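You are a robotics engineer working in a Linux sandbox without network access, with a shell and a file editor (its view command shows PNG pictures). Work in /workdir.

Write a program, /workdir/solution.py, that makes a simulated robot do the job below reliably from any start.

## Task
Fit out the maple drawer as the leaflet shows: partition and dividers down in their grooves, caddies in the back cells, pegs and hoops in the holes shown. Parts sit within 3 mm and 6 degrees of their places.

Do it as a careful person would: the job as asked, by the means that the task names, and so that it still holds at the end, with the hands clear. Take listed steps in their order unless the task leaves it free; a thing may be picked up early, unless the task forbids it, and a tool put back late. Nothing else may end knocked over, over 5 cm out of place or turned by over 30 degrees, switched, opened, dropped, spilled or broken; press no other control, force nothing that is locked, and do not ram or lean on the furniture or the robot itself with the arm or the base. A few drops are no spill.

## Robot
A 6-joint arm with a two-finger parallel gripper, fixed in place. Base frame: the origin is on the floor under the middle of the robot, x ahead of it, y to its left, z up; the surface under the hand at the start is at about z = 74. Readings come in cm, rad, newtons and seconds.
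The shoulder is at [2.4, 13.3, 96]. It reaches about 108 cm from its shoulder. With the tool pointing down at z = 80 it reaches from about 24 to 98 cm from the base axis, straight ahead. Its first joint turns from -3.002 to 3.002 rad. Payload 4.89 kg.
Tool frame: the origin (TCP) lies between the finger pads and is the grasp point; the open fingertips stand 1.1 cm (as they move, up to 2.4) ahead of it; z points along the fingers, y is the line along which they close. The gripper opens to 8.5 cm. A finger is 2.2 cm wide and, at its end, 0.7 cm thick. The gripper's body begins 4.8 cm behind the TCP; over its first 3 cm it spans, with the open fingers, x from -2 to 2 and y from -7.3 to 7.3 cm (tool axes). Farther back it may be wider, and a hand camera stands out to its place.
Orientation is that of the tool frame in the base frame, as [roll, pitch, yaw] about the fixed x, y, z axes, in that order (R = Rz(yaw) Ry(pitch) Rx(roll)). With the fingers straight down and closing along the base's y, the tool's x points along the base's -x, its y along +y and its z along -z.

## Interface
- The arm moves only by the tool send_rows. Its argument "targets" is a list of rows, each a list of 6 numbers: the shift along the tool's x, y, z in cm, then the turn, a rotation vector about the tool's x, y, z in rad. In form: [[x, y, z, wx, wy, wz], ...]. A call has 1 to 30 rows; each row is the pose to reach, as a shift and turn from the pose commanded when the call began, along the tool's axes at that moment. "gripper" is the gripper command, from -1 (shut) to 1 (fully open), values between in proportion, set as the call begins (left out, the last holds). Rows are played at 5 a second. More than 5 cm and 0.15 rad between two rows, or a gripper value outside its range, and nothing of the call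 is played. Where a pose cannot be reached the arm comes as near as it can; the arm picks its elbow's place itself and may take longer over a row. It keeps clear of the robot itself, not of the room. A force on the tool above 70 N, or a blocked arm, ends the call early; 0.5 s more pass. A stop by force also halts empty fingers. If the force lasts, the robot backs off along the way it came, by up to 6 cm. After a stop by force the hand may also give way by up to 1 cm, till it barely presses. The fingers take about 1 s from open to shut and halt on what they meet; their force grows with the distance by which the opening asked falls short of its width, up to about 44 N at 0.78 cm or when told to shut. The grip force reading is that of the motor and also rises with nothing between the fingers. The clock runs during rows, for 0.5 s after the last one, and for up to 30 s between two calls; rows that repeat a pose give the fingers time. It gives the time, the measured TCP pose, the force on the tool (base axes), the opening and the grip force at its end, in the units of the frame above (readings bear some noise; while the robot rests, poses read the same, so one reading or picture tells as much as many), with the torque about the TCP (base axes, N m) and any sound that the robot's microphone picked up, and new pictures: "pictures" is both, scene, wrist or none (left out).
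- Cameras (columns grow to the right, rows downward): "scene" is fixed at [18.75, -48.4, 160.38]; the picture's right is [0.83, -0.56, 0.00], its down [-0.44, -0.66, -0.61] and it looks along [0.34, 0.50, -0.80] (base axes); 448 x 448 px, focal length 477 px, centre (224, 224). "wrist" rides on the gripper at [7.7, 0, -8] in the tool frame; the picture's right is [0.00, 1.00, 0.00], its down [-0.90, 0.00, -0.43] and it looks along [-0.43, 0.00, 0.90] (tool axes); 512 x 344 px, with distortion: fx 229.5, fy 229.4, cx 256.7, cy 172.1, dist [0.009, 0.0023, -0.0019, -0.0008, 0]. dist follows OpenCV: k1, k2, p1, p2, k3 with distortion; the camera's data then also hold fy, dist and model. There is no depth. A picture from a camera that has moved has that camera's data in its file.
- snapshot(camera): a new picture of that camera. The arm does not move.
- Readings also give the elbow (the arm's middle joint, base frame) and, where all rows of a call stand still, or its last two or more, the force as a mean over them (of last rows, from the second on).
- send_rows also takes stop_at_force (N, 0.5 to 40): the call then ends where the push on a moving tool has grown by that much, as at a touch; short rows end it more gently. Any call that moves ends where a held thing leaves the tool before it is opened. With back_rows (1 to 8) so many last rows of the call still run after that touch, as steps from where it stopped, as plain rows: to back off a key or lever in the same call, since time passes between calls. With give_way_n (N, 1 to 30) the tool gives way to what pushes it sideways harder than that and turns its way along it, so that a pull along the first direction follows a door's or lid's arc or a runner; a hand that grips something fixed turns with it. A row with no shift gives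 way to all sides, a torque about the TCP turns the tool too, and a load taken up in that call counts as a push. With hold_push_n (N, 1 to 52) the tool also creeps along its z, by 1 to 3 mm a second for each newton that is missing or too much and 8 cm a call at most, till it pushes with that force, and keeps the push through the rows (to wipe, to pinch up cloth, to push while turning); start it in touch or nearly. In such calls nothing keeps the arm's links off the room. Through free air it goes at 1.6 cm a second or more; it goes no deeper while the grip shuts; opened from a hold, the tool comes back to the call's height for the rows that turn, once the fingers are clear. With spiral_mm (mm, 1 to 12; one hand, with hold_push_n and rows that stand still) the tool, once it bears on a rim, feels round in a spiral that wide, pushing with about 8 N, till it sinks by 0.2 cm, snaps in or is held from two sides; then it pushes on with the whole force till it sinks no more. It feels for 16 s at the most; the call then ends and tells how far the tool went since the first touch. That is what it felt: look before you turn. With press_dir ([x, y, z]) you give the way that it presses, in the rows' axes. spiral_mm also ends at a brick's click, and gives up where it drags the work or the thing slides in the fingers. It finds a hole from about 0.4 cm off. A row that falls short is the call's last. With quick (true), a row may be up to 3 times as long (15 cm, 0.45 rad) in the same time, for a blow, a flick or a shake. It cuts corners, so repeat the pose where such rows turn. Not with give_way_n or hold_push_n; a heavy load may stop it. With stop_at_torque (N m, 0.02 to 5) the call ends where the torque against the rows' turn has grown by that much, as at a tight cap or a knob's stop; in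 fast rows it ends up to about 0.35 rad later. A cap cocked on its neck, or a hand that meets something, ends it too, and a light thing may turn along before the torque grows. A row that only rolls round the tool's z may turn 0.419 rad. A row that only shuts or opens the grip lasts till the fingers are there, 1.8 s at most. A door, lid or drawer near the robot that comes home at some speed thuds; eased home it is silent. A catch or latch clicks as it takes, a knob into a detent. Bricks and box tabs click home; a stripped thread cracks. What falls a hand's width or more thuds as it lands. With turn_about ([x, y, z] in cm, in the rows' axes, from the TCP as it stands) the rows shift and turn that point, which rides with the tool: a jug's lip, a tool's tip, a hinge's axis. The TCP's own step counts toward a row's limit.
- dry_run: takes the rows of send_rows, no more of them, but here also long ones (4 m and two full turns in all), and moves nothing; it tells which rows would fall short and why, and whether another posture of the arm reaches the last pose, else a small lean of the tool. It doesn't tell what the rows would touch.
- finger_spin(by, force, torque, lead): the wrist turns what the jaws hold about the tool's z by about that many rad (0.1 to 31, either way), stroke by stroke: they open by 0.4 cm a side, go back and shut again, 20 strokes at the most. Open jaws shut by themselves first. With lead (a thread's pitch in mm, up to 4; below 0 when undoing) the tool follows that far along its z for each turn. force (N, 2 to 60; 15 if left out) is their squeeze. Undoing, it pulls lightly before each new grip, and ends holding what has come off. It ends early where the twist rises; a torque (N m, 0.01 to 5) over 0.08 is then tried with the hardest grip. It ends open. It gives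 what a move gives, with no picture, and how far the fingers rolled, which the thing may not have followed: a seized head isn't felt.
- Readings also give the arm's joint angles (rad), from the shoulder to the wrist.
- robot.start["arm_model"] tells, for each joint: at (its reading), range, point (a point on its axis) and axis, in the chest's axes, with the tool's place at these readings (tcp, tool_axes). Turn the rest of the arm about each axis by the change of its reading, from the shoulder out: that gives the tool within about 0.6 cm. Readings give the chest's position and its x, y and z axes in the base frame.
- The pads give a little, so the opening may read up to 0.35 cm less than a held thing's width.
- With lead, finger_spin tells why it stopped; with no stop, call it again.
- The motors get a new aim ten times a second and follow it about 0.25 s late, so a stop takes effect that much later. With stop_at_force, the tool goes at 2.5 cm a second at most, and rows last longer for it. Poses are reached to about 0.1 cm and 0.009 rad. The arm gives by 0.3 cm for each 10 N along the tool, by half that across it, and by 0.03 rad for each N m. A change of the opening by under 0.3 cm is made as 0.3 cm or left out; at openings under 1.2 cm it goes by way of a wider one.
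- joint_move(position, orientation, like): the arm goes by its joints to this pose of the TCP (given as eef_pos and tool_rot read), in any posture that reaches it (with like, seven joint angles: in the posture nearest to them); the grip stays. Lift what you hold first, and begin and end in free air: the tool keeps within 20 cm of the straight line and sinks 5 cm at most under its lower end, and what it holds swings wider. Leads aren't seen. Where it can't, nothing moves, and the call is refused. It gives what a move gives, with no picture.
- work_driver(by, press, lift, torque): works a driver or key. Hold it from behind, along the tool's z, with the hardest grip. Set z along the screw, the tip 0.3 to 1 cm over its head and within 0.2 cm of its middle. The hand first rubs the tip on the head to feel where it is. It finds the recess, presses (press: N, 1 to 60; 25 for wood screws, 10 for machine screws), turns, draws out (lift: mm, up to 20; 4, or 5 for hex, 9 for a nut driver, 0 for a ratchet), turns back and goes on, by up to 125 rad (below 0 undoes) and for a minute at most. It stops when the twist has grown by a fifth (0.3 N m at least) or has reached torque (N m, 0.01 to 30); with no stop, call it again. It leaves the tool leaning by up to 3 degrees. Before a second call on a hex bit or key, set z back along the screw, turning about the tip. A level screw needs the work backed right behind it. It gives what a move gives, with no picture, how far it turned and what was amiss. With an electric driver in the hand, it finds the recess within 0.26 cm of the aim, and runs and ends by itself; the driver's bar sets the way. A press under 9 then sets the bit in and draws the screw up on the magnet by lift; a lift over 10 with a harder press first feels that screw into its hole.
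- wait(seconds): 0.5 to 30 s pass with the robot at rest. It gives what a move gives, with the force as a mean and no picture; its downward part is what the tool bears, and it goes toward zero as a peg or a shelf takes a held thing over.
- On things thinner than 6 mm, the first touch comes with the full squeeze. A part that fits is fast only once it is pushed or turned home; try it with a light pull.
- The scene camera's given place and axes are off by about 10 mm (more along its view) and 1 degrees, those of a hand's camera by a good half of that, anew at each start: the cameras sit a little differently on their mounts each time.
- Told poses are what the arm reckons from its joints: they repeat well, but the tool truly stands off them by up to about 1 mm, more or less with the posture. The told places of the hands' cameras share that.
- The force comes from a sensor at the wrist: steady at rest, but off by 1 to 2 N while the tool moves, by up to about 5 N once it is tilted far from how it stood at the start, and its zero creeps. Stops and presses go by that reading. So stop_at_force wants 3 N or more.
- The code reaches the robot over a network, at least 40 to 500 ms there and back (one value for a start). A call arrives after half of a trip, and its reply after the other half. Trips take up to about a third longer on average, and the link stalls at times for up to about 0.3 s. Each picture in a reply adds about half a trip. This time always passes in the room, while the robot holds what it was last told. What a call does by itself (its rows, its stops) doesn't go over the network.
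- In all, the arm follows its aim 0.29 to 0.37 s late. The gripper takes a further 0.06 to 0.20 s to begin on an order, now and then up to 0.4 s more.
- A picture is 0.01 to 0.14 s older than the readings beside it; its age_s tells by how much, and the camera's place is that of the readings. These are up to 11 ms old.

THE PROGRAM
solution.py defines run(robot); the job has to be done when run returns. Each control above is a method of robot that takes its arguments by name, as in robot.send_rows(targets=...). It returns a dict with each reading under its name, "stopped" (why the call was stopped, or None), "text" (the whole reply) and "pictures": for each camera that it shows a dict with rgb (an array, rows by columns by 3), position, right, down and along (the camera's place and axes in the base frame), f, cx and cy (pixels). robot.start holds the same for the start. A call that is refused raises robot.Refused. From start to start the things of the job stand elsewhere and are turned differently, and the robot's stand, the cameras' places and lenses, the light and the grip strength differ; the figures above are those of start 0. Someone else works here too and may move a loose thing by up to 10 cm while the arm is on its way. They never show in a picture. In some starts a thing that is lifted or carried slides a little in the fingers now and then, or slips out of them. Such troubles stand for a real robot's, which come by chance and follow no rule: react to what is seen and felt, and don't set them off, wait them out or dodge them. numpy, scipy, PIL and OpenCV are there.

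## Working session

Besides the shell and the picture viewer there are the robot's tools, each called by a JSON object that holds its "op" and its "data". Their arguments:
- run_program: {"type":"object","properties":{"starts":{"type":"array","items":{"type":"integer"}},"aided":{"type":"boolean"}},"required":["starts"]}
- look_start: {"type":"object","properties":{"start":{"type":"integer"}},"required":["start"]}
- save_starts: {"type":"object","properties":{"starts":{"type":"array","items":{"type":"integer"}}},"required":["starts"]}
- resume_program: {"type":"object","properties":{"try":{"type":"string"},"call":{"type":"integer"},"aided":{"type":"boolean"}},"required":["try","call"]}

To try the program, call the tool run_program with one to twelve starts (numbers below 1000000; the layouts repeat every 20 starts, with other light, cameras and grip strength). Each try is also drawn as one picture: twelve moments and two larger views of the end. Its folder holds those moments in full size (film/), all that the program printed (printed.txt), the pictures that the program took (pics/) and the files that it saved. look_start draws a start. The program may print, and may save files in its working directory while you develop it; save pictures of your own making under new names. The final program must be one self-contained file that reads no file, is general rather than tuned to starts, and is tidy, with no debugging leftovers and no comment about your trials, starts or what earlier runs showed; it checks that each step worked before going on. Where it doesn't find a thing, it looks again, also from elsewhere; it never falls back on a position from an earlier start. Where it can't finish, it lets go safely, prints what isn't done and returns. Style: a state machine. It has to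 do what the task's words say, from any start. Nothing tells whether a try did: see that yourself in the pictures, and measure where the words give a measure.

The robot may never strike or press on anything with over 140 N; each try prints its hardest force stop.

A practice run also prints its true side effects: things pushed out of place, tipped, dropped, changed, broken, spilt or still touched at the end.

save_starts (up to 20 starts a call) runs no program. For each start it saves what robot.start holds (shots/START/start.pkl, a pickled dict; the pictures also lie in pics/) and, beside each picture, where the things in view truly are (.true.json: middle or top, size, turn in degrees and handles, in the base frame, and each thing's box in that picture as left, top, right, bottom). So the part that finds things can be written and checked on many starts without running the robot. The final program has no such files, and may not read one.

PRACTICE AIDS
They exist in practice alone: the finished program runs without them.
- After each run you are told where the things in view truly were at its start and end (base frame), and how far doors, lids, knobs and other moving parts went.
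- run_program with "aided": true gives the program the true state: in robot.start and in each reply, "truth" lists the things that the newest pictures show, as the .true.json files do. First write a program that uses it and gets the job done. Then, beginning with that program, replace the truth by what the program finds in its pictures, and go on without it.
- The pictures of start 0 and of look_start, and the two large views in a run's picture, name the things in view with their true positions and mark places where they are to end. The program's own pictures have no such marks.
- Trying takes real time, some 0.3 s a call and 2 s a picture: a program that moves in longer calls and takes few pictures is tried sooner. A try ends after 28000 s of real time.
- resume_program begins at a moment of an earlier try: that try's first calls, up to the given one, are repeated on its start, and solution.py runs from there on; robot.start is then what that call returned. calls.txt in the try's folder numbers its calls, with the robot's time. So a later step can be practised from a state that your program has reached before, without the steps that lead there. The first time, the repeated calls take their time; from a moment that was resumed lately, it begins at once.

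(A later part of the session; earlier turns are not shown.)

```bash
cd /workdir && cat src/i_job.py
```

```text
# ------------------------------------------------------------------------------ the job

# Camera places, points to look at and yaws of the hand that cover the table within the arm's reach.
SURVEY = [((48, 15, 124), (60, 15), 0), ((36, -24, 114), (42, -22), -0.3), ((55, -6, 112), (58, -8), -1.5),
          ((58, -32, 112), (61, -38), -1.5), ((66, -28, 112), (83, -28), -0.3), ((68, 6, 114), (88, 2), 0),
          ((70, 30, 112), (68, 42), 1.4), ((46, 54, 112), (60, 44), 0.3)]
CLOSE_VIEWS = [((0, -8, 25), 1.4), ((-12, 0, 23), 0), ((0, -3, 25), -1.4)]
WIGGLES = (0.14, 0.22, 0.32)


class Stuck(Exception):
    """The job cannot go on."""


class Job:
    """The state machine. Each state is a method that returns the next state, or None at the end."""

    def __init__(self, robot):
        self.robot, self.arm, self.world = robot, Arm(robot), World()
        self.planner = Planner(self.arm, self.world)
        self.tries = collections.Counter()
        self.slot = self.part = self.plan = self.aside = self.hold = self.target = self.stirred = None
        self.sighting, self.first_hold, self.loose, self.catches = [], None, False, 0

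    def run(self):
        state = self.survey
        try:
            while state:
                self.robot.tag = state.__name__; log("%6.1f" % self.arm.reply["clock"], state.__name__, self.slot.name if self.slot else "", self.arm.pose.p, "w", self.arm.width)  #dev
                state = state()
        except Exception as trouble:
            log(traceback.format_exc())  #dev
            self.give_up(trouble)

    # Helpers of the states.

    def count(self, what, most):
        """Count another try at something for the present slot."""
        key = what, SLOTS.index(self.slot) if self.slot else None
        self.tries[key] += 1
        if self.tries[key] > most:
            raise Stuck(f"could not {what}")
        return self.tries[key]

    def picture(self):
        reply = {**self.arm.reply, **self.robot.snapshot(camera="wrist")}
        set_truth(reply)  #dev
        return View(reply, self.world.lens)

    def holding(self):
        """Whether the part is still in the fingers; it is taken to move with them."""
        if self.hold:
            self.part.pose = self.arm.pose @ self.hold
        return bool(self.hold) and self.arm.width > 0.25

    def travel(self, end, width=None):
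        """Go over everything to a pose, or to above it if things are in the way."""
        first, second = self.planner.route(end, self.part if self.holding() else None)
        return self.arm.move(first, first, second, rest=2, width=width)

    def look_from(self, eye, target, yaw):
        pose = self.planner.viewpoint(np.array(eye, float), np.array(target, float), yaw)
        if pose:
            self.travel(pose)
        return self.picture()

    def look_over_table(self, attempt=1):
        shift = np.array([-4, 5, 3]) * (attempt - 1)
        return [self.look_from(eye + shift, (*target, PEGBOARD_Z), yaw) for eye, target, yaw in SURVEY]

    def look_around(self, point, radius, height, count=4):
        heading = self.arm.posture(Frame(point, DOWN))[0]
        target = np.r_[point[:2], max(point[2], TABLE_Z + 3)]
        yaws = heading + np.linspace(-2.3, 2.3, count) * (1 if self.arm.split(self.arm.aim)[6] < heading else -1)
        return [self.look_from(target + spin(yaw) @ [-radius, 0, height], target, yaw) for yaw in yaws]

    def let_go(self):
        self.hold, self.world.failures, self.world.blocked = None, [], []
        self.arm.jaws(min(self.arm.width + 1.0, WIDEST))
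        self.arm.move(self.arm.aim.backed(2), self.arm.aim.backed(HOVER + 1), stride=2.0, rest=2)

    def lose(self):
        """Forget the part. One that has slipped out of the fingers did so a little way back, and has fallen."""
        log("   LOSE", self.arm.pose.p, self.arm.reply["stopped"], self.arm.reply.get("heard"))  #dev
        if self.hold:
            self.world.suspect(self.plan.pick.p)
            back = (self.plan.pick.p - self.arm.pose.p) * [1, 1, 0]
            self.part.pose = self.part.pose.shifted(unit(back) * min(norm(back), 5)).at_height(TABLE_Z)
        self.hold = None
        self.world.forget(self.part)
        return self.search

    def height(self):
        """How far the held part is above its goal."""
        return self.arm.pose.p[2] - self.target.p[2]

    def goals(self):
        return self.aside or self.world.goals(self.slot)

    def aim_at(self, goals):
        """Set the tool's target for the held part from what is known now; False if there is none."""
        self.hold = self.arm.pose.inverse() @ self.part.pose
        planners = self.planner, self.planner.bolder()
        targets = (planner.place(self.part, self.hold, self.arm.width, goals)[1] for planner in planners)
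        self.target = next(filter(None, targets), None)
        return bool(self.target)

    def aim_aside(self, berth=True):
        """Set a target for putting the held part down, to take it anew; False if there is none."""
        asides = itertools.islice(self.planner.asides(self.part), 0 if berth else 1, None)
        self.aside = next((poses for poses in asides if poses and self.aim_at(poses)), None)
        return bool(self.aside)

    def measure(self):
        """Look at the held part and the drawer together; False if the part is gone or the drawer has moved."""
        if not self.holding():
            return False
        view = self.picture()
        shifted = self.catches % 2 or norm(self.hold.p - self.first_hold.p) > 0.6
        self.world.track_held(self.part, view, self.loose, shifted)
        found = self.world.track_drawer([view])
        return (self.aim_at([nearest(self.goals(), self.part.pose)]) or self.aim_at(self.goals())) and found

    def pinned(self):
        """Whether the held part is a hoop that is to be stood in holes."""
        return self.part.kind is HOOPS and (self.target @ self.hold).R[2, 2] > 0.9

    def pins_in(self):
        """Whether a picture shows the held peg or hoop in its holes."""
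        part, view = self.part, self.picture()
        if part.kind is PEGS:
            return self.world.sits(part, self.slot, [view])
        goal, seen = nearest(self.goals(), part.pose), self.world.track_held(part, view, True)
        errors = part.pose(HOOP_PINS) - goal(HOOP_PINS)
        log("   pins", seen, *errors)  #dev
        return seen and norm(errors[:, :2]).max() < 0.7 and errors[:, 2].max() < 0.3

    def plumb(self):
        """Make up for what is still wrong with the tool's turn, so that the part's lowest end comes down true."""
        shape, pose = self.part.shape, self.target @ self.hold
        foot = self.hold(shape.middle - np.abs(pose.R[2]) @ shape.size / 2 * pose.R[2])
        self.target = Frame(self.target(foot) - self.arm.pose.R @ foot, self.arm.aim.R)

    def lower(self, force):
        """Go down by feel, very slowly where the part meets its place."""
        arm, inside = self.arm, self.part.kind.entry - 0.55
        if self.height() < inside or arm.feel(arm.aim.at_height(self.target.p[2] + inside), force - 0.5, 0.15):
            arm.feel(arm.aim.at_height(self.target.p[2] - 0.5), force)

    def wiggle(self, radius):
        """Circle with a light push on the part, so that it drops over the edge that it has caught on."""
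        arm, twist = self.arm, radius / max(20, 1.5 * self.part.shape.size[0])
        outside = self.height() > self.part.kind.entry - 0.3
        arm.move(self.target.at_height(arm.pose.p[2] - 0.18), rest=0)
        middle, hold = arm.aim @ self.hold, self.hold.inverse()
        poses = [Frame(middle.p + spin(phase) @ [radius, 0, 0], spin(twist * np.sin(2.5 * phase)) @ middle.R) @ hold
                 for phase in np.linspace(0, 3 * np.pi, 16)]
        arm.play(poses + [arm.aim], **({"stop_at_force": 6} if outside else {}))

    # The states.

    def survey(self):
        """Look over the table, learn the camera from the pegboard, and find all things."""
        attempt = self.count("find the drawer", 3)
        views = self.look_over_table(attempt)
        guesses = [guess for view in views for guess in grid_guesses(view, 1)]
        if not guesses:
            return self.survey
        grid = max(guesses, key=lambda guess: len(guess[1].holes))[0].p
        views += [self.look_from(grid + offset, grid, yaw) for offset, yaw in CLOSE_VIEWS]
        self.world.lens.mount = np.zeros(6)
        self.world.drawer = calibrate(views, self.world.lens)
        if not self.world.drawer:
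            return self.survey
        log("  mount", self.world.lens.mount, "drawer", self.world.drawer.p, self.world.drawer.yaw)  #dev
        self.world.table = Table(views)
        self.world.update(views[:len(SURVEY) + 1])
        if any(map(self.world.missing, STOCK)):
            self.world.update(self.look_over_table(attempt + 1))
        self.world.table.add(self.world.things())
        self.world.berths += [(HOOP, part.pose @ Frame(HOOP.foot)) for part in self.world.parts
                              if part.kind is HOOPS and not part.askew]
        return self.choose

    def choose(self):
        """Choose a part and a way to take it: one that has fallen into the drawer, or one for the next step."""
        world = self.world
        if self.stirred is not None:
            return self.review
        if not world.empty_slots():
            return self.inspect
        loose = [part for part in world.parts if not part.slot and part.kind not in FIXTURES]
        self.slot = ([world.next_slot(part) for part in loose if world.in_drawer(part)] + world.empty_slots())[0]
        parts = [part for part in loose if part.kind is self.slot.kind]
        if not any(world.missing(slot.kind) for slot in world.empty_slots()):
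            world.lost = []
        elif self.tries["misses"] < 4:
            return self.search
        self.plan = self.planner.plan(parts)
        if not self.plan:
            world.lost, world.failures, world.blocked = world.lost or [part.middle for part in parts], [], []
            return self.search
        self.part, self.slot, self.tries["misses"] = self.plan.part, world.next_slot(self.plan.part), 0
        if isinstance(self.plan, Shove):
            return self.shove
        self.aside = self.plan.aside
        return self.approach

    def shove(self):
        """Push or drag a fallen part, which the fingers cannot get round, clear of its neighbours."""
        self.count(f"push the {self.slot.name} clear", 6)
        arm, (part, start, end, drags) = self.arm, self.plan
        way = (end.p - start.p) * [1, 1, 0]
        self.world.blocked.append(start)
        self.travel(start.backed(HOVER), 0)
        if arm.feel(start.backed(HOVER), 10) and arm.feel(start):
            if not drags:
                arm.move(end, stride=0.25, stop_at_force=8)
            elif not arm.feel(start.backed(-2.5), 4):
                arm.play(arm.between(arm.aim, arm.aim.shifted(way), max(0.2, norm(way) / 29), 1), hold_push_n=4)
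            log("   shoved", drags, arm.pose.p - start.p, end.p - start.p, arm.force, (arm.reply["stopped"] or "")[:50])  #dev
            part.pose = part.pose.shifted((arm.pose.p - start.p) * [1, 1, 0])
            arm.move(arm.aim.shifted(UP if drags else -unit(way)))
        arm.move(arm.aim.backed(HOVER), stride=2.0)
        return self.lose()

    def review(self):
        """Look at where a fallen part was taken from, or one would not go in, for things that are out of place."""
        point, self.stirred = self.stirred, None
        self.world.update(self.look_around(point, 13, 29), point)
        return self.choose

    def search(self):
        """Look again for what is missing: where it may be, there from closer, all over the table, in the drawer."""
        attempt = self.count(f"find a {self.slot.name} that can be taken", 16)
        world, (rounds, step) = self.world, divmod(self.tries["misses"], 4)
        if step == 2 or not world.lost:
            world.update(self.look_over_table(1 + attempt % 2))
        else:
            point = world.drawer([0, 9, 0]) if step == 3 else world.lost[-1 - rounds % len(world.lost)]
            world.update(self.look_around(point, *((9, 24, 5) if step == 1 else (13, 29))), point, rounds > 0)
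        self.tries["misses"] += 1
        return self.choose

    def approach(self):
        """Hover over the part and see where it is now."""
        self.count(f"get at the {self.slot.name}", 16)
        log("   plan cost %.2f" % self.plan.cost, "grip", self.plan.grip.tool.p, "lean %.2f" % angle(self.plan.pick.R[:, 2], -UP), "open", self.plan.opening, "roll %.2f" % self.arm.posture(self.plan.pick)[1])  #dev
        self.travel(self.plan.pick.backed(HOVER), self.plan.opening)
        self.arm.feel(self.plan.pick.backed(HOVER), 10)
        self.sighting = [self.picture()]
        if not self.world.track(self.part, self.sighting):
            return self.lose()
        grips = self.part.kind.all_grips if self.aside else self.part.kind.grips
        plans = (planner.pick(self.part, self.goals(), grips) for planner in (self.planner, self.planner.bolder()))
        before, self.plan = self.plan, next(filter(None, plans), None)
        if not self.plan:
            return self.choose
        change = before.pick.step_to(self.plan.pick)
        return self.grasp if norm(change[:3]) < 1.5 and norm(change[3:]) < 0.3 else self.approach

    def grasp(self):
        """Put the fingers round the part, check that it is between them, and close them."""
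        arm, part, pick = self.arm, self.part, self.plan.pick
        if part.askew or part.pose.R[2, 2] < 0.9:
            self.world.failures.append((part.middle, self.plan.grip.width))
        arm.move(pick.backed(5.0), pick.backed(3.0), rest=0, width=self.plan.opening, stop_at_force=10)
        reached = arm.feel(pick)
        log("   at pick", arm.pose.step_to(pick) * [1, 1, 1, 1e3, 1e3, 1e3], (arm.reply["stopped"] or "")[:60])  #dev
        seen = self.world.track(part, [self.picture()], self.sighting, 0.3)
        step = min((arm.pose.step_to(part.pose @ way @ self.plan.grip.tool) for way in part.kind.sames), key=norm)
        if not seen or (np.abs(step[:3]) > [0.6, 0.4, 0.5]).any():
            self.world.blocked += [] if reached else [pick]
            arm.move(arm.aim.backed(HOVER), stride=2.0)
            return self.lose()
        arm.jaws(0)
        log("   closed", arm.width, "step", step)  #dev
        if abs(arm.width - self.plan.grip.width) > 0.35:
            arm.jaws(self.plan.opening)
            arm.move(arm.aim.backed(HOVER), stride=2.0)
            return self.lose()
        self.hold = self.first_hold = Frame().nudged(step * [1, 0, 1, 0, 1, 0]) @ self.plan.grip.tool.inverse()
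        self.loose = arm.width > 5 if part.kind in BOARDS else part.askew or arm.width < 1
        self.stirred = part.middle if part.askew and self.planner.neighbours(part) else None
        part.views, part.slot, self.catches = [], None, 0
        return self.carry

    def carry(self):
        """Lift the part and take it to above its goal."""
        self.count(f"carry the {self.slot.name}", 30)
        if self.holding() and (self.aim_at(self.goals()) or self.aim_aside()):
            step = self.arm.pose.step_to(self.target)
            if not self.aside and norm(step[:2]) < 0.5 and abs(step[2]) < 1.5 and norm(step[3:]) < 0.1:
                return self.insert
            if self.pinned() and self.arm.width < 1 and 0.8 > self.part.pose.R[2, 2] > -0.3:
                self.arm.move(*self.planner.uprighting(self.part), rest=0)
                log("   stood up", self.holding(), self.part.pose.R[2], self.arm.stopped)  #dev
            self.arm.move(self.arm.aim.raised(2.0), stride=1.2, rest=0)
        if self.holding() and self.target:
            self.travel(self.target.raised(self.part.kind.entry + 2.5))
        if not self.holding():
            return self.lose()
        if not self.target:
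            raise Stuck(f"could not bring the {self.slot.name} to its place")
        return self.carry if self.arm.stopped else self.set_aside if self.aside and not self.pinned() else self.align

    def set_aside(self):
        """Put the part down by feel, to take it anew with a better grip. A board has to drop into the rack's slot."""
        arm, part = self.arm, self.part
        self.measure()
        if self.holding() and self.target:
            arm.move(self.target.at_height(arm.aim.p[2]), self.target.raised(4.0), stride=2.0, rest=0)
            arm.settle(self.target.raised(2.8), 0.006)
            self.measure()
        if not (self.holding() and self.target):
            return self.carry
        self.plumb()
        highest = 0.8
        for offset in (0, 0.25, -0.25, 0.5, -0.5, 0, 0.25, -0.25):
            aim = self.target.shifted(offset * (self.target @ self.hold).R[:, 1])
            arm.move(arm.aim.at_height(aim.p[2] + highest + 1.9), aim.raised(highest + 1.9), stride=1.0)
            arm.feel(aim.raised(-1.0), 4)
            highest = max(highest, self.height())
            log("   aside %.2f" % self.height(), part.pose.R[2], arm.force, (arm.reply["stopped"] or "")[:50])  #dev
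            if not self.holding():
                return self.lose()
            if self.height() < max(0.8, highest - 1.0) or part.kind not in BOARDS:
                part.pose = part.pose.raised(-self.height())
                self.let_go()
                part.views = [self.picture()]
                seen = self.world.track(part, self.look_around(part.middle, 13, 29, 3))
                return self.choose if seen else self.lose()
        return self.carry

    def align(self):
        """Bring the part just above its place, by what the camera shows of both."""
        self.count(f"line up the {self.slot.name}", 20)
        tolerances = [0.008, 0.008, self.part.kind.play]
        for attempt in range(4):
            if not self.measure():
                return self.reorient if self.holding() else self.lose()
            hover = self.target.raised(self.part.kind.entry + 1.2)
            log("   off", hover.p - self.arm.pose.p, turn_vector(hover.R @ self.arm.pose.R.T) * 1e3)  #dev
            near = norm(hover.p - self.arm.pose.p) < 0.3
            if attempt and near and (attempt > 1 or self.arm.turned_as(hover, tolerances)):
                break
            if self.height() > self.part.kind.entry + 3.5:
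                self.arm.move(hover.at_height(self.arm.aim.p[2]), hover.raised(1.0), stride=2.0, rest=0)
            if not self.holding() or not self.arm.settle(hover, tolerances):
                return self.carry
        return self.insert

    def reorient(self):
        """Look for the drawer from higher up, with the part in the hand."""
        self.count(f"find the drawer for the {self.slot.name}", 3)
        views = self.look_around(self.world.drawer([0, 6, 0]), 12, 36)
        if self.holding() and not self.world.track_drawer(views):
            self.world.find_drawer(views)
        return self.carry

    def insert(self):
        """Lower the part by feel, and search in small circles where it catches."""
        arm, kind = self.arm, self.part.kind
        attempt = self.count(f"get the {self.slot.name} down into its place", 13)
        self.plumb()
        arm.move(self.target.raised(min(self.height(), kind.entry + 0.7)), rest=0)
        for caught in range(4):
            self.lower(4 + 2 * caught)
            log("   down %.2f" % self.height(), (arm.pose.p - self.target.p)[:2], arm.force, arm.reply["wrist_torque"], (arm.reply["stopped"] or "")[:50])  #dev
            if not self.holding():
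                return self.lose()
            if self.height() < (1.5 if kind.entry > 1.5 else 0.28 if caught < 3 else 0.65):
                smooth = caught == 0 and attempt == 1 and not self.loose and norm(self.hold.p - self.first_hold.p) < 0.3
                if kind not in (HOOPS, PEGS) or smooth or attempt > 7 or self.pins_in():
                    return self.centre
                break
            if caught == 3 or kind in BOARDS and self.height() > 3.6 and caught >= min(attempt - 1, 2):
                break
            if kind is PEGS:
                arm.play([arm.aim] * 10, hold_push_n=10, spiral_mm=3 + caught, press_dir=list(-arm.aim.R[2]))
            else:
                self.wiggle(WIGGLES[caught])
            log("   searched %.2f" % self.height(), (arm.pose.p - self.target.p)[:2], arm.force, arm.reply["wrist_torque"], (arm.reply["stopped"] or "")[:70])  #dev
        arm.move(arm.aim.at_height(self.target.p[2] + kind.entry + 4), stride=1.0, rest=2)
        self.hold, self.catches = self.first_hold, self.catches + 1
        if kind not in BOARDS:
            self.loose = kind is HOOPS or not self.loose
        if not self.holding():
            return self.lose()
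        if kind in BOARDS:
            return self.straighten
        if attempt % 3 == 0:
            self.stirred = self.target.p
        return self.carry if attempt % 3 == 0 and self.aim_aside(not self.aside) else self.align

    def straighten(self):
        """Press a board that has caught, and so may have swung in the fingers, lightly onto the drawer's flat rim."""
        arm, part = self.arm, self.part
        rims = [self.world.drawer @ rim.raised(part.shape.size[2]) @ way for rim in RIMS for way in BOTH_WAYS]
        if self.aim_at(rims) and arm.move(self.target.raised(4.0), stride=3.0):
            arm.feel(self.target.raised(-2.0), 12)
            arm.move(arm.aim.raised(-0.2), rest=3)
            log("   on rim %.2f" % self.height(), arm.force, (arm.reply["stopped"] or "")[:50])  #dev
            if self.holding():
                self.hold = arm.pose.inverse() @ part.pose.at_height(rims[0].p[2] - 0.1)
        if self.holding() and self.count(f"straighten the {self.slot.name}", 12) % 3 == 0:
            self.aim_aside()
        return self.carry

    def centre(self):
        """Slide a board in its grooves till its notches are where the cross dividers will come down."""
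        arm, world = self.arm, self.world
        for _ in range(4 * (self.part.kind in (PARTITIONS, LONGS))):
            views = [self.picture()]
            if not (self.holding() and world.track_drawer(views)):
                break
            shift = world.drawer.local(world.fit_seated(self.part, self.slot, views).p)[0]
            log("   centre %.2f" % shift)  #dev
            if abs(shift) < 0.05:
                break
            aim = arm.aim.shifted(-np.clip(shift, -0.25, 0.25) * world.drawer.R[:, 0])
            arm.move(aim.raised(0.5), aim, stride=0.5, rest=2)
        return self.release if self.holding() else self.lose()

    def release(self):
        """Let go, back off, and check that the part sits in its place."""
        self.let_go()
        views = [self.picture()]
        self.world.track_drawer(views)
        if self.aside:
            self.part.pose = nearest(self.aside, self.part.pose)
            return self.choose if self.world.track(self.part, views) else self.lose()
        if not self.world.sits(self.part, self.slot, views):
            return self.lose()
        self.world.seat(self.part, self.slot)
        return self.choose

    def inspect(self):
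        """Look at the finished drawer from four sides, and go back to whatever is out of place."""
        self.count("get all parts to stay in their places", 3)
        middle = self.world.drawer([0, 9, 0])
        self.world.update(self.look_around(middle, 12, 31), middle)
        if self.world.empty_slots():
            return self.choose
        print("All parts sit in their places.")
        return None

    def give_up(self, trouble):
        """Put down what the hand holds, draw back, and tell what is left to do."""
        log("GIVE UP", trouble)  #dev
        if self.holding() and self.aim_at(self.planner.clearings(self.part, [self.part.pose.R])):
            self.travel(self.target.raised(3.0))
        if self.holding():
            self.arm.feel(self.arm.aim.at_height(TABLE_Z + 2.5))
            self.let_go()
        self.arm.move(self.arm.drawn_in(self.arm.aim.at_height(max(self.arm.aim.p[2], TABLE_Z + 22))))
        left = collections.Counter(slot.name for slot in self.world.empty_slots())
        print(f"Stopped: {trouble}. Not in place:", ", ".join(f"{count} x {name}" for name, count in left.items()))


def run(robot):
    Job(robot).run()
```

```bash
cd /workdir/dev && cat z3.py z8.py w.py pv.py z5.py lib.py mk.sh ev.sh; tail -3 rb0.txt; ls -d ../tries/* 2>/dev/null | tail -3; ls ..
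```

```text
from pv import *
lib.LOG=open('/dev/null','w')
f='cache/w222.pkl'; K=list(STOCK)
def saved(run):
    f=f'cache/{run}.pkl'
    if not os.path.exists(f):
        Vs,D=pviews(run); W=World(); W.lens=Vs[0].lens; W.drawer=D; W.table=Table(Vs[:11]); W.update(Vs[:9])
        st=pickle.load(open('/workdir/dev/cache/019_start124.pkl','rb'))[4]
        pickle.dump(([(K.index(p.kind),p.pose.p,p.pose.R) for p in W.parts],D.p,D.R,W.table.__dict__,st,W.lens.__dict__),open(f,'wb'))
    return wrld(run)
saved('030_start228')
W,P=saved('030_start222'); fill(W,2); part=[q for q in W.parts if q.kind is LONGS and not q.slot][0]
part.pose=level(62.35,31.05,79.6,np.radians(2)); P.arm.aim=Frame([62,25,100],hand_axes(0.5))
print([(nm(p),p.middle.round()) for p in W.parts if p.kind in FIXTURES],W.rack.p,W.table.high)
for eighth in (0,4,2,6,1,3):
    for length in (3,6,9.5):
        way=length*spin(part.pose.yaw+eighth*np.pi/4)@X
        print(eighth,length,W.table.room(part.middle[None]+way)[0]>7,P.slides(part,way),bool(P.stroke(part,way,False)),bool(P.stroke(part,way,True)),bool(P.bolder().stroke(part,way,True)),len(list(P.open_grips(part,part.pose.shifted(way)))))
O=Obstacles(W.things(part))
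for yaw in (0,np.pi/2,np.pi,-np.pi/2):
  for roll in (-.3,-.15,0,.15,.3):
    t=Frame([62.35,31.05,79.6],turn([roll,0,0])@hand_axes(yaw)).backed(tip_reach(0)); print('%.1f %.2f %.2f'%(yaw,roll,O.gap(hand_shape(0.),t)),end=' | ')
  print()
from pv import *
def case228():
    Vs,D=pviews('030_start228',lambda k:2.9)
    lib.LOG=open('/dev/null','w'); W,P=wrld('030_start228'); W.lens=Vs[0].lens; fill(W,15); part=[q for q in W.parts if q.slot is SLOTS[11]][0]; W.parts.remove(part); part.slot=None
    W.track_drawer(Vs[103:107]); D=W.drawer; lib.LOG=sys.stdout
    true=D@Frame([2.6,8.0,1.0],turn([0,np.pi/2,0]))@Frame(-PEG.middle); lib.TRUTH[('peg',tuple(true(PEG.middle)))]=0
    return Vs,W,D,fit_edges(Vs[102:116],PEG,true,ASKEW,(5,3,2),W.screen())
if __name__=='__main__':
  Vs,W,D,true=case228()
  for vs in (Vs[107:111],Vs[111:116]):
    S=Search([Clues(v,W.things(),W.table) for v in vs],PEGS,True)
    print('true score',[round(float(S.scores(true(PEG.pivot)[None],true.R[None],s)[0]),2) for s in (1.3,.7,.2)])
    for c,n in zip(S.clues,S.news):
        inner=np.float32(true(PEG.probes[0])); print('  col %.2f edge %.2f'%(c.colour_votes(n,inner).mean(),2*c.edge_votes(np.float32(true(PEG.probes[1])),np.float32(PEG.probes[2]@true.R.T),.2).mean()),'pin %.2f'%pin_votes([c.view],true,W.screen()))
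    for p in S.candidates(W.table.cloud(D([-2,6.45,3]),112,16)):
        print(D.local(p(PEG.middle)),p.R[:,2],'%.2f'%S.scores(p(PEG.pivot)[None],p.R[None],.2)[0],np.round(S.merits(p,W.screen()),2))
  ims=[]
  for v in Vs[111:116]+[Vs[107]]:
    l=likeness(v,STEEL); im=v.rgb[:,:,::-1].copy(); im[l>0.3]=(0,0,255); im[likeness(v,PEGS.colour)>0.3,1]=255; ims.append(im)
  sheet(ims,3)
from vw import *
import pickle,lib,time
class R: pass
def wrld(run):
    f=f'/workdir/dev/cache/{run}.pkl'; K=list(STOCK); os.makedirs('/workdir/dev/cache',exist_ok=True)
    if not os.path.exists(f):
        Vs,D=views(run); V=[v for v in Vs if v.tag in ('survey','calib')]; W=World(); W.lens=V[0].lens; W.drawer=D; W.table=Table(V); W.update(V[:9])
        st=dict(load(run)[0][2]); st.pop('pictures',None)
        pickle.dump(([(K.index(p.kind),p.pose.p,p.pose.R) for p in W.parts],D.p,D.R,W.table.__dict__,st,W.lens.__dict__),open(f,'wb')); views.cache_clear()
    ps,p,R_,tb,st,ln=pickle.load(open(f,'rb')); W=World(); W.drawer=Frame(p,R_); W.table=Table.__new__(Table); W.table.__dict__=tb; W.lens.__dict__=ln
    W.parts=[Part(K[k],Frame(p,R_)) for k,p,R_ in ps]; W.find_rack(); W.table.add(W.things()); r=R(); r.start=st
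    return W,Planner(Arm(r),W)
RUNS={s%20:'019_start%d'%s for s in range(124,136)}
def fill(W,n):
    for slot in SLOTS[:n]:
        if slot in [p.slot for p in W.parts if p.slot is slot]: continue
        part=min([p for p in W.parts if p.kind is slot.kind and not p.slot],key=lambda p:norm(p.middle-W.drawer.p)); part.pose=W.goals(slot)[0]; part.slot=slot
def top(W,extra=(),name='/workdir/dev/t.png',sc=6):
    im=np.full((145*sc,110*sc,3),255,np.uint8); P=lambda p:(int((p[0]-20)*sc),int((80-p[1])*sc))
    for q in W.table.points[W.table.top]: cv2.circle(im,P(q),sc//2,(220,245,220),-1)
    for k,(sh,po) in enumerate(W.things()+list(extra)):
        for q in po(sh.skin): cv2.circle(im,P(q),1,(0,0,255) if k>=len(W.things()) else (int(np.clip((q[2]-74)*25,0,255)),0,0),-1)
    for x in range(20,130,10): cv2.putText(im,str(x),(P((x,0))[0],12),0,.4,(0,0,0))
    for y in range(-60,80,10): cv2.putText(im,str(y),(0,P((0,y))[1]),0,.4,(0,0,0))
    if name: cv2.imwrite(name,im)
    return im
if __name__=='__main__':
    lib.LOG=open('/dev/null','w')
    for run in sys.argv[1:]:
        t=time.time(); W,P=wrld(run); print(run,len(W.parts),W.drawer.p,'%.2f'%W.drawer.yaw,'%.0f'%(time.time()-t),flush=True)
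# views from the saved pictures of a run without a recording
from w import *
import json
from PIL import Image
def pviews(run,width=lambda n:0.0):
    d=f'/workdir/runs/{run}'; T={int(l.split()[0]):float(l.split()[1]) for l in open(d+'/calls.txt')}
    snaps=[int(l.split()[0]) for l in open(d+'/calls.txt') if 'snapshot' in l]
    lens=Lens(); Vs=[]; fs=sorted(f for f in glob.glob(d+'/pics/*_wrist.json') if not f.endswith('true.json'))[1:]
    CAM=Frame([7.7,0,-8],np.array([[0,1,0],[-0.9,0,-0.43],[-0.43,0,0.9]]).T); u,_,vt=np.linalg.svd(CAM.R); CAM.R=u@vt
    for k,f in enumerate(fs):
        j=json.load(open(f)); j['rgb']=np.array(Image.open(f[:-5]+'.png').convert('RGB'))
        u,_,vt=np.linalg.svd(np.array([j['right'],j['down'],j['along']]).T); tool=Frame(j['position'],u@vt)@CAM.inverse()
        v=View(dict(pictures=dict(wrist=j),width=8.5 if k<11 else width(k),eef_pos=tool.p,tool_rot=Rotation.from_matrix(tool.R).as_euler('xyz')),lens)
        v.k=k; v.call=snaps[k] if k<len(snaps) else -1; v.t=T.get(v.call,-1); v.tag=''; Vs.append(v)
    return Vs,calibrate(Vs[:11],lens)
def pworld(run,Vs,D):
    W=World(); W.lens=Vs[0].lens; W.drawer=D; W.table=Table(Vs[:11]); W.update(Vs[:9]); W.table.add(W.things())
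    W.berths+=[(HOOP,q.pose@Frame(HOOP.foot)) for q in W.parts if q.kind is HOOPS]
    r=R(); r.start=pickle.load(open('/workdir/dev/cache/019_start124.pkl','rb'))[4]
    return W,Planner(Arm(r),W)
from pv import *
d='/workdir/runs/'+sys.argv[1]; fs=sorted(f for f in glob.glob(d+'/pics/*_wrist.png'))[1:]
ims=[]
for k in sys.argv[2:]:
    im=np.clip(cv2.imread(fs[int(k)])*1.25,0,255).astype(np.uint8); cv2.putText(im,k,(3,14),0,.5,(0,255,255),1); ims.append(im)
sheet(ims,3)
import sys,glob,os,warnings; sys.path[:0]=['/workdir/dev']
from rec import load
for _f in ('a_base','b_arm','b2_shapes','c_camera','d_fit','e_drawer','f_search','g_world','h_plan','i_job'):
    if 1: exec(compile(open(os.environ.get('SRC','/workdir/src')+f'/{_f}.py').read(),_f+'.py','exec'))
exec(open('/workdir/dev/devlog.py').read()); LOG=sys.stdout
np.set_printoptions(precision=2,suppress=True,linewidth=200)
H24=np.array([[(i-2.5)*4.0,(1.5-j)*4.3,0] for i in range(6) for j in range(4)])
def calib(C):
    mount=np.zeros(6); b=[t for t in C[1][2]['truth'] if 'drawer' in t['name']][0]
    D=level(*b["centre"][:2],76.2,np.radians(b["yaw"]+90))@level(1.9,-10.05,0)
    idx=[i for i in range(45) if C[i][2].get('pictures') and C[i][3]=='partition:carry']
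    V=[View(C[i][2],mount) for i in [1,2,3,4,5,6]+idx[:1]]; S=[dark_spots(v.rgb) for v in V]
    for gate in (1.6,.5,.4):
        G=D(H24); obs=[]
        for v,sp in zip(V,S):
            d=norm(G[:,None]-v.on_plane(sp[:,:2],D.p[2])[None]); m=np.where(d.min(1)<gate)[0]; obs.append((m,sp[d.argmin(1)[m],:2]))
        def res(x):
            mount[:]=x[4:]; G=level(*x[:4])(H24); return np.concatenate([(v.project(G[m])-h).ravel() for v,(m,h) in zip(V,obs)])
        x=least_squares(res,np.r_[D.p,D.yaw,mount],loss='soft_l1',f_scale=.3).x; res(x); D=level(*x[:4])
    return mount,D
def overlay(v,items,sc=2,box=None,screen=None,mask=False,text='',gain=1):
    im=np.clip(v.rgb[:,:,::-1]*float(gain),0,255).astype(np.uint8)
    im=cv2.resize(im,None,fx=sc,fy=sc,interpolation=cv2.INTER_CUBIC)
    if mask:
        cs,_=cv2.findContours(cv2.resize(v.free,None,fx=sc,fy=sc,interpolation=0),cv2.RETR_LIST,cv2.CHAIN_APPROX_NONE); cv2.drawContours(im,cs,-1,(255,0,255),1)
    for k,(sh,p) in enumerate(items):
        _,px,_=seen_outline(v,sh,p,screen or Solid())
        for q in px: cv2.circle(im,tuple(np.round(((q+.5)*sc-.5)*8).astype(int).tolist()),8,[(0,255,0),(0,255,255),(255,255,0)][k%3],-1,cv2.LINE_AA,3)
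    if box is not None:
        x,y,w,h=[int(b*sc) for b in box]; im=cv2.copyMakeBorder(im,h,h,w,w,0)[y+h:y+2*h,x+w:x+2*w].copy()
    cv2.putText(im,text,(3,14),0,.45,(0,255,255),1)
    return im
def sheet(ims,cols,name='/workdir/dev/t.png'):
    ims=list(ims)
    while len(ims)%cols: ims.append(ims[0]*0)
    cv2.imwrite(name,np.vstack([np.hstack(ims[i:i+cols]) for i in range(0,len(ims),cols)]))
def tpose(t):
    n=t['name']; y=np.radians(t['yaw']); c=t['centre']
    if 'peg' in n and t['tilt']>45: return Frame(c,spin(y+np.pi/2)@turn([0,np.pi/2,0]))@Frame([0,0,3.75])
    return level(c[0],c[1],t['foot_top_z'][1]-0.72*('hoop' in n),y)
def tshape(t):
    n=t['name']
    for k,s in (('partition',PARTITION),('long',LONG_DIVIDER),('cross',CROSS_DIVIDER),('caddy',CADDY),('hoop',HOOP),('peg',PEG)):
        if k in n: return s
#!/bin/bash
# mk.sh dev|final [extra dev files]
cd /workdir; F="src/a_base.py src/b_arm.py src/b2_shapes.py src/c_camera.py src/d_fit.py src/e_drawer.py src/f_search.py src/g_world.py src/h_plan.py src/i_job.py"
m=$1; shift
if [ $m = dev ]; then cat $F dev/devlog.py "$@" dev/tail.py > solution.py; else cat $F | grep -v '#dev$' > solution.py; fi
python -c "compile(open('solution.py').read(),'s','exec')"; wc -l solution.py
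#!/bin/bash
# ev.sh BATCH: unusual events per start
for d in /workdir/runs/$1_*; do echo "== $(basename $d)"; awk '/^ *[0-9]+\.[0-9] /{t=$1; st=$2; nm=$3; if(st=="search"||st=="shove"||st=="set_aside"||st=="straighten"||st=="reorient") printf "%d:%s(%s) ",t,st,nm} /LOSE/{printf "[LOSE in %s%s] ",st,($0~/left the tool/?" slip":"")} /GIVE UP/{printf "GIVEUP "} /DROPPED/{printf "DROP "} END{print ""}' $d/log.txt; done
ok  194 179 2 long [-0.9 35.9  2.1] [0.1 0.1 1. ] | direct w0.8 c0.3 0.16>0.00 t0
ok  196 179 3 cross [ 1.3 37.2  2.1] [0.1 0.3 1. ] | direct w0.8 c2.0 0.29>0.00 t0
ok  198 179 4 cross [-0.2 40.8  0.5] [ 0. -1. -0.] | aside w5.6 c5.4 0.50>1.07 [-6.4 44.1  8.4] [1. 0. 0.] | direct w0.8 c7.0 0.87>0.70 t5
dev
log.txt
pics
runs
shots
solution.py
src
start0
```

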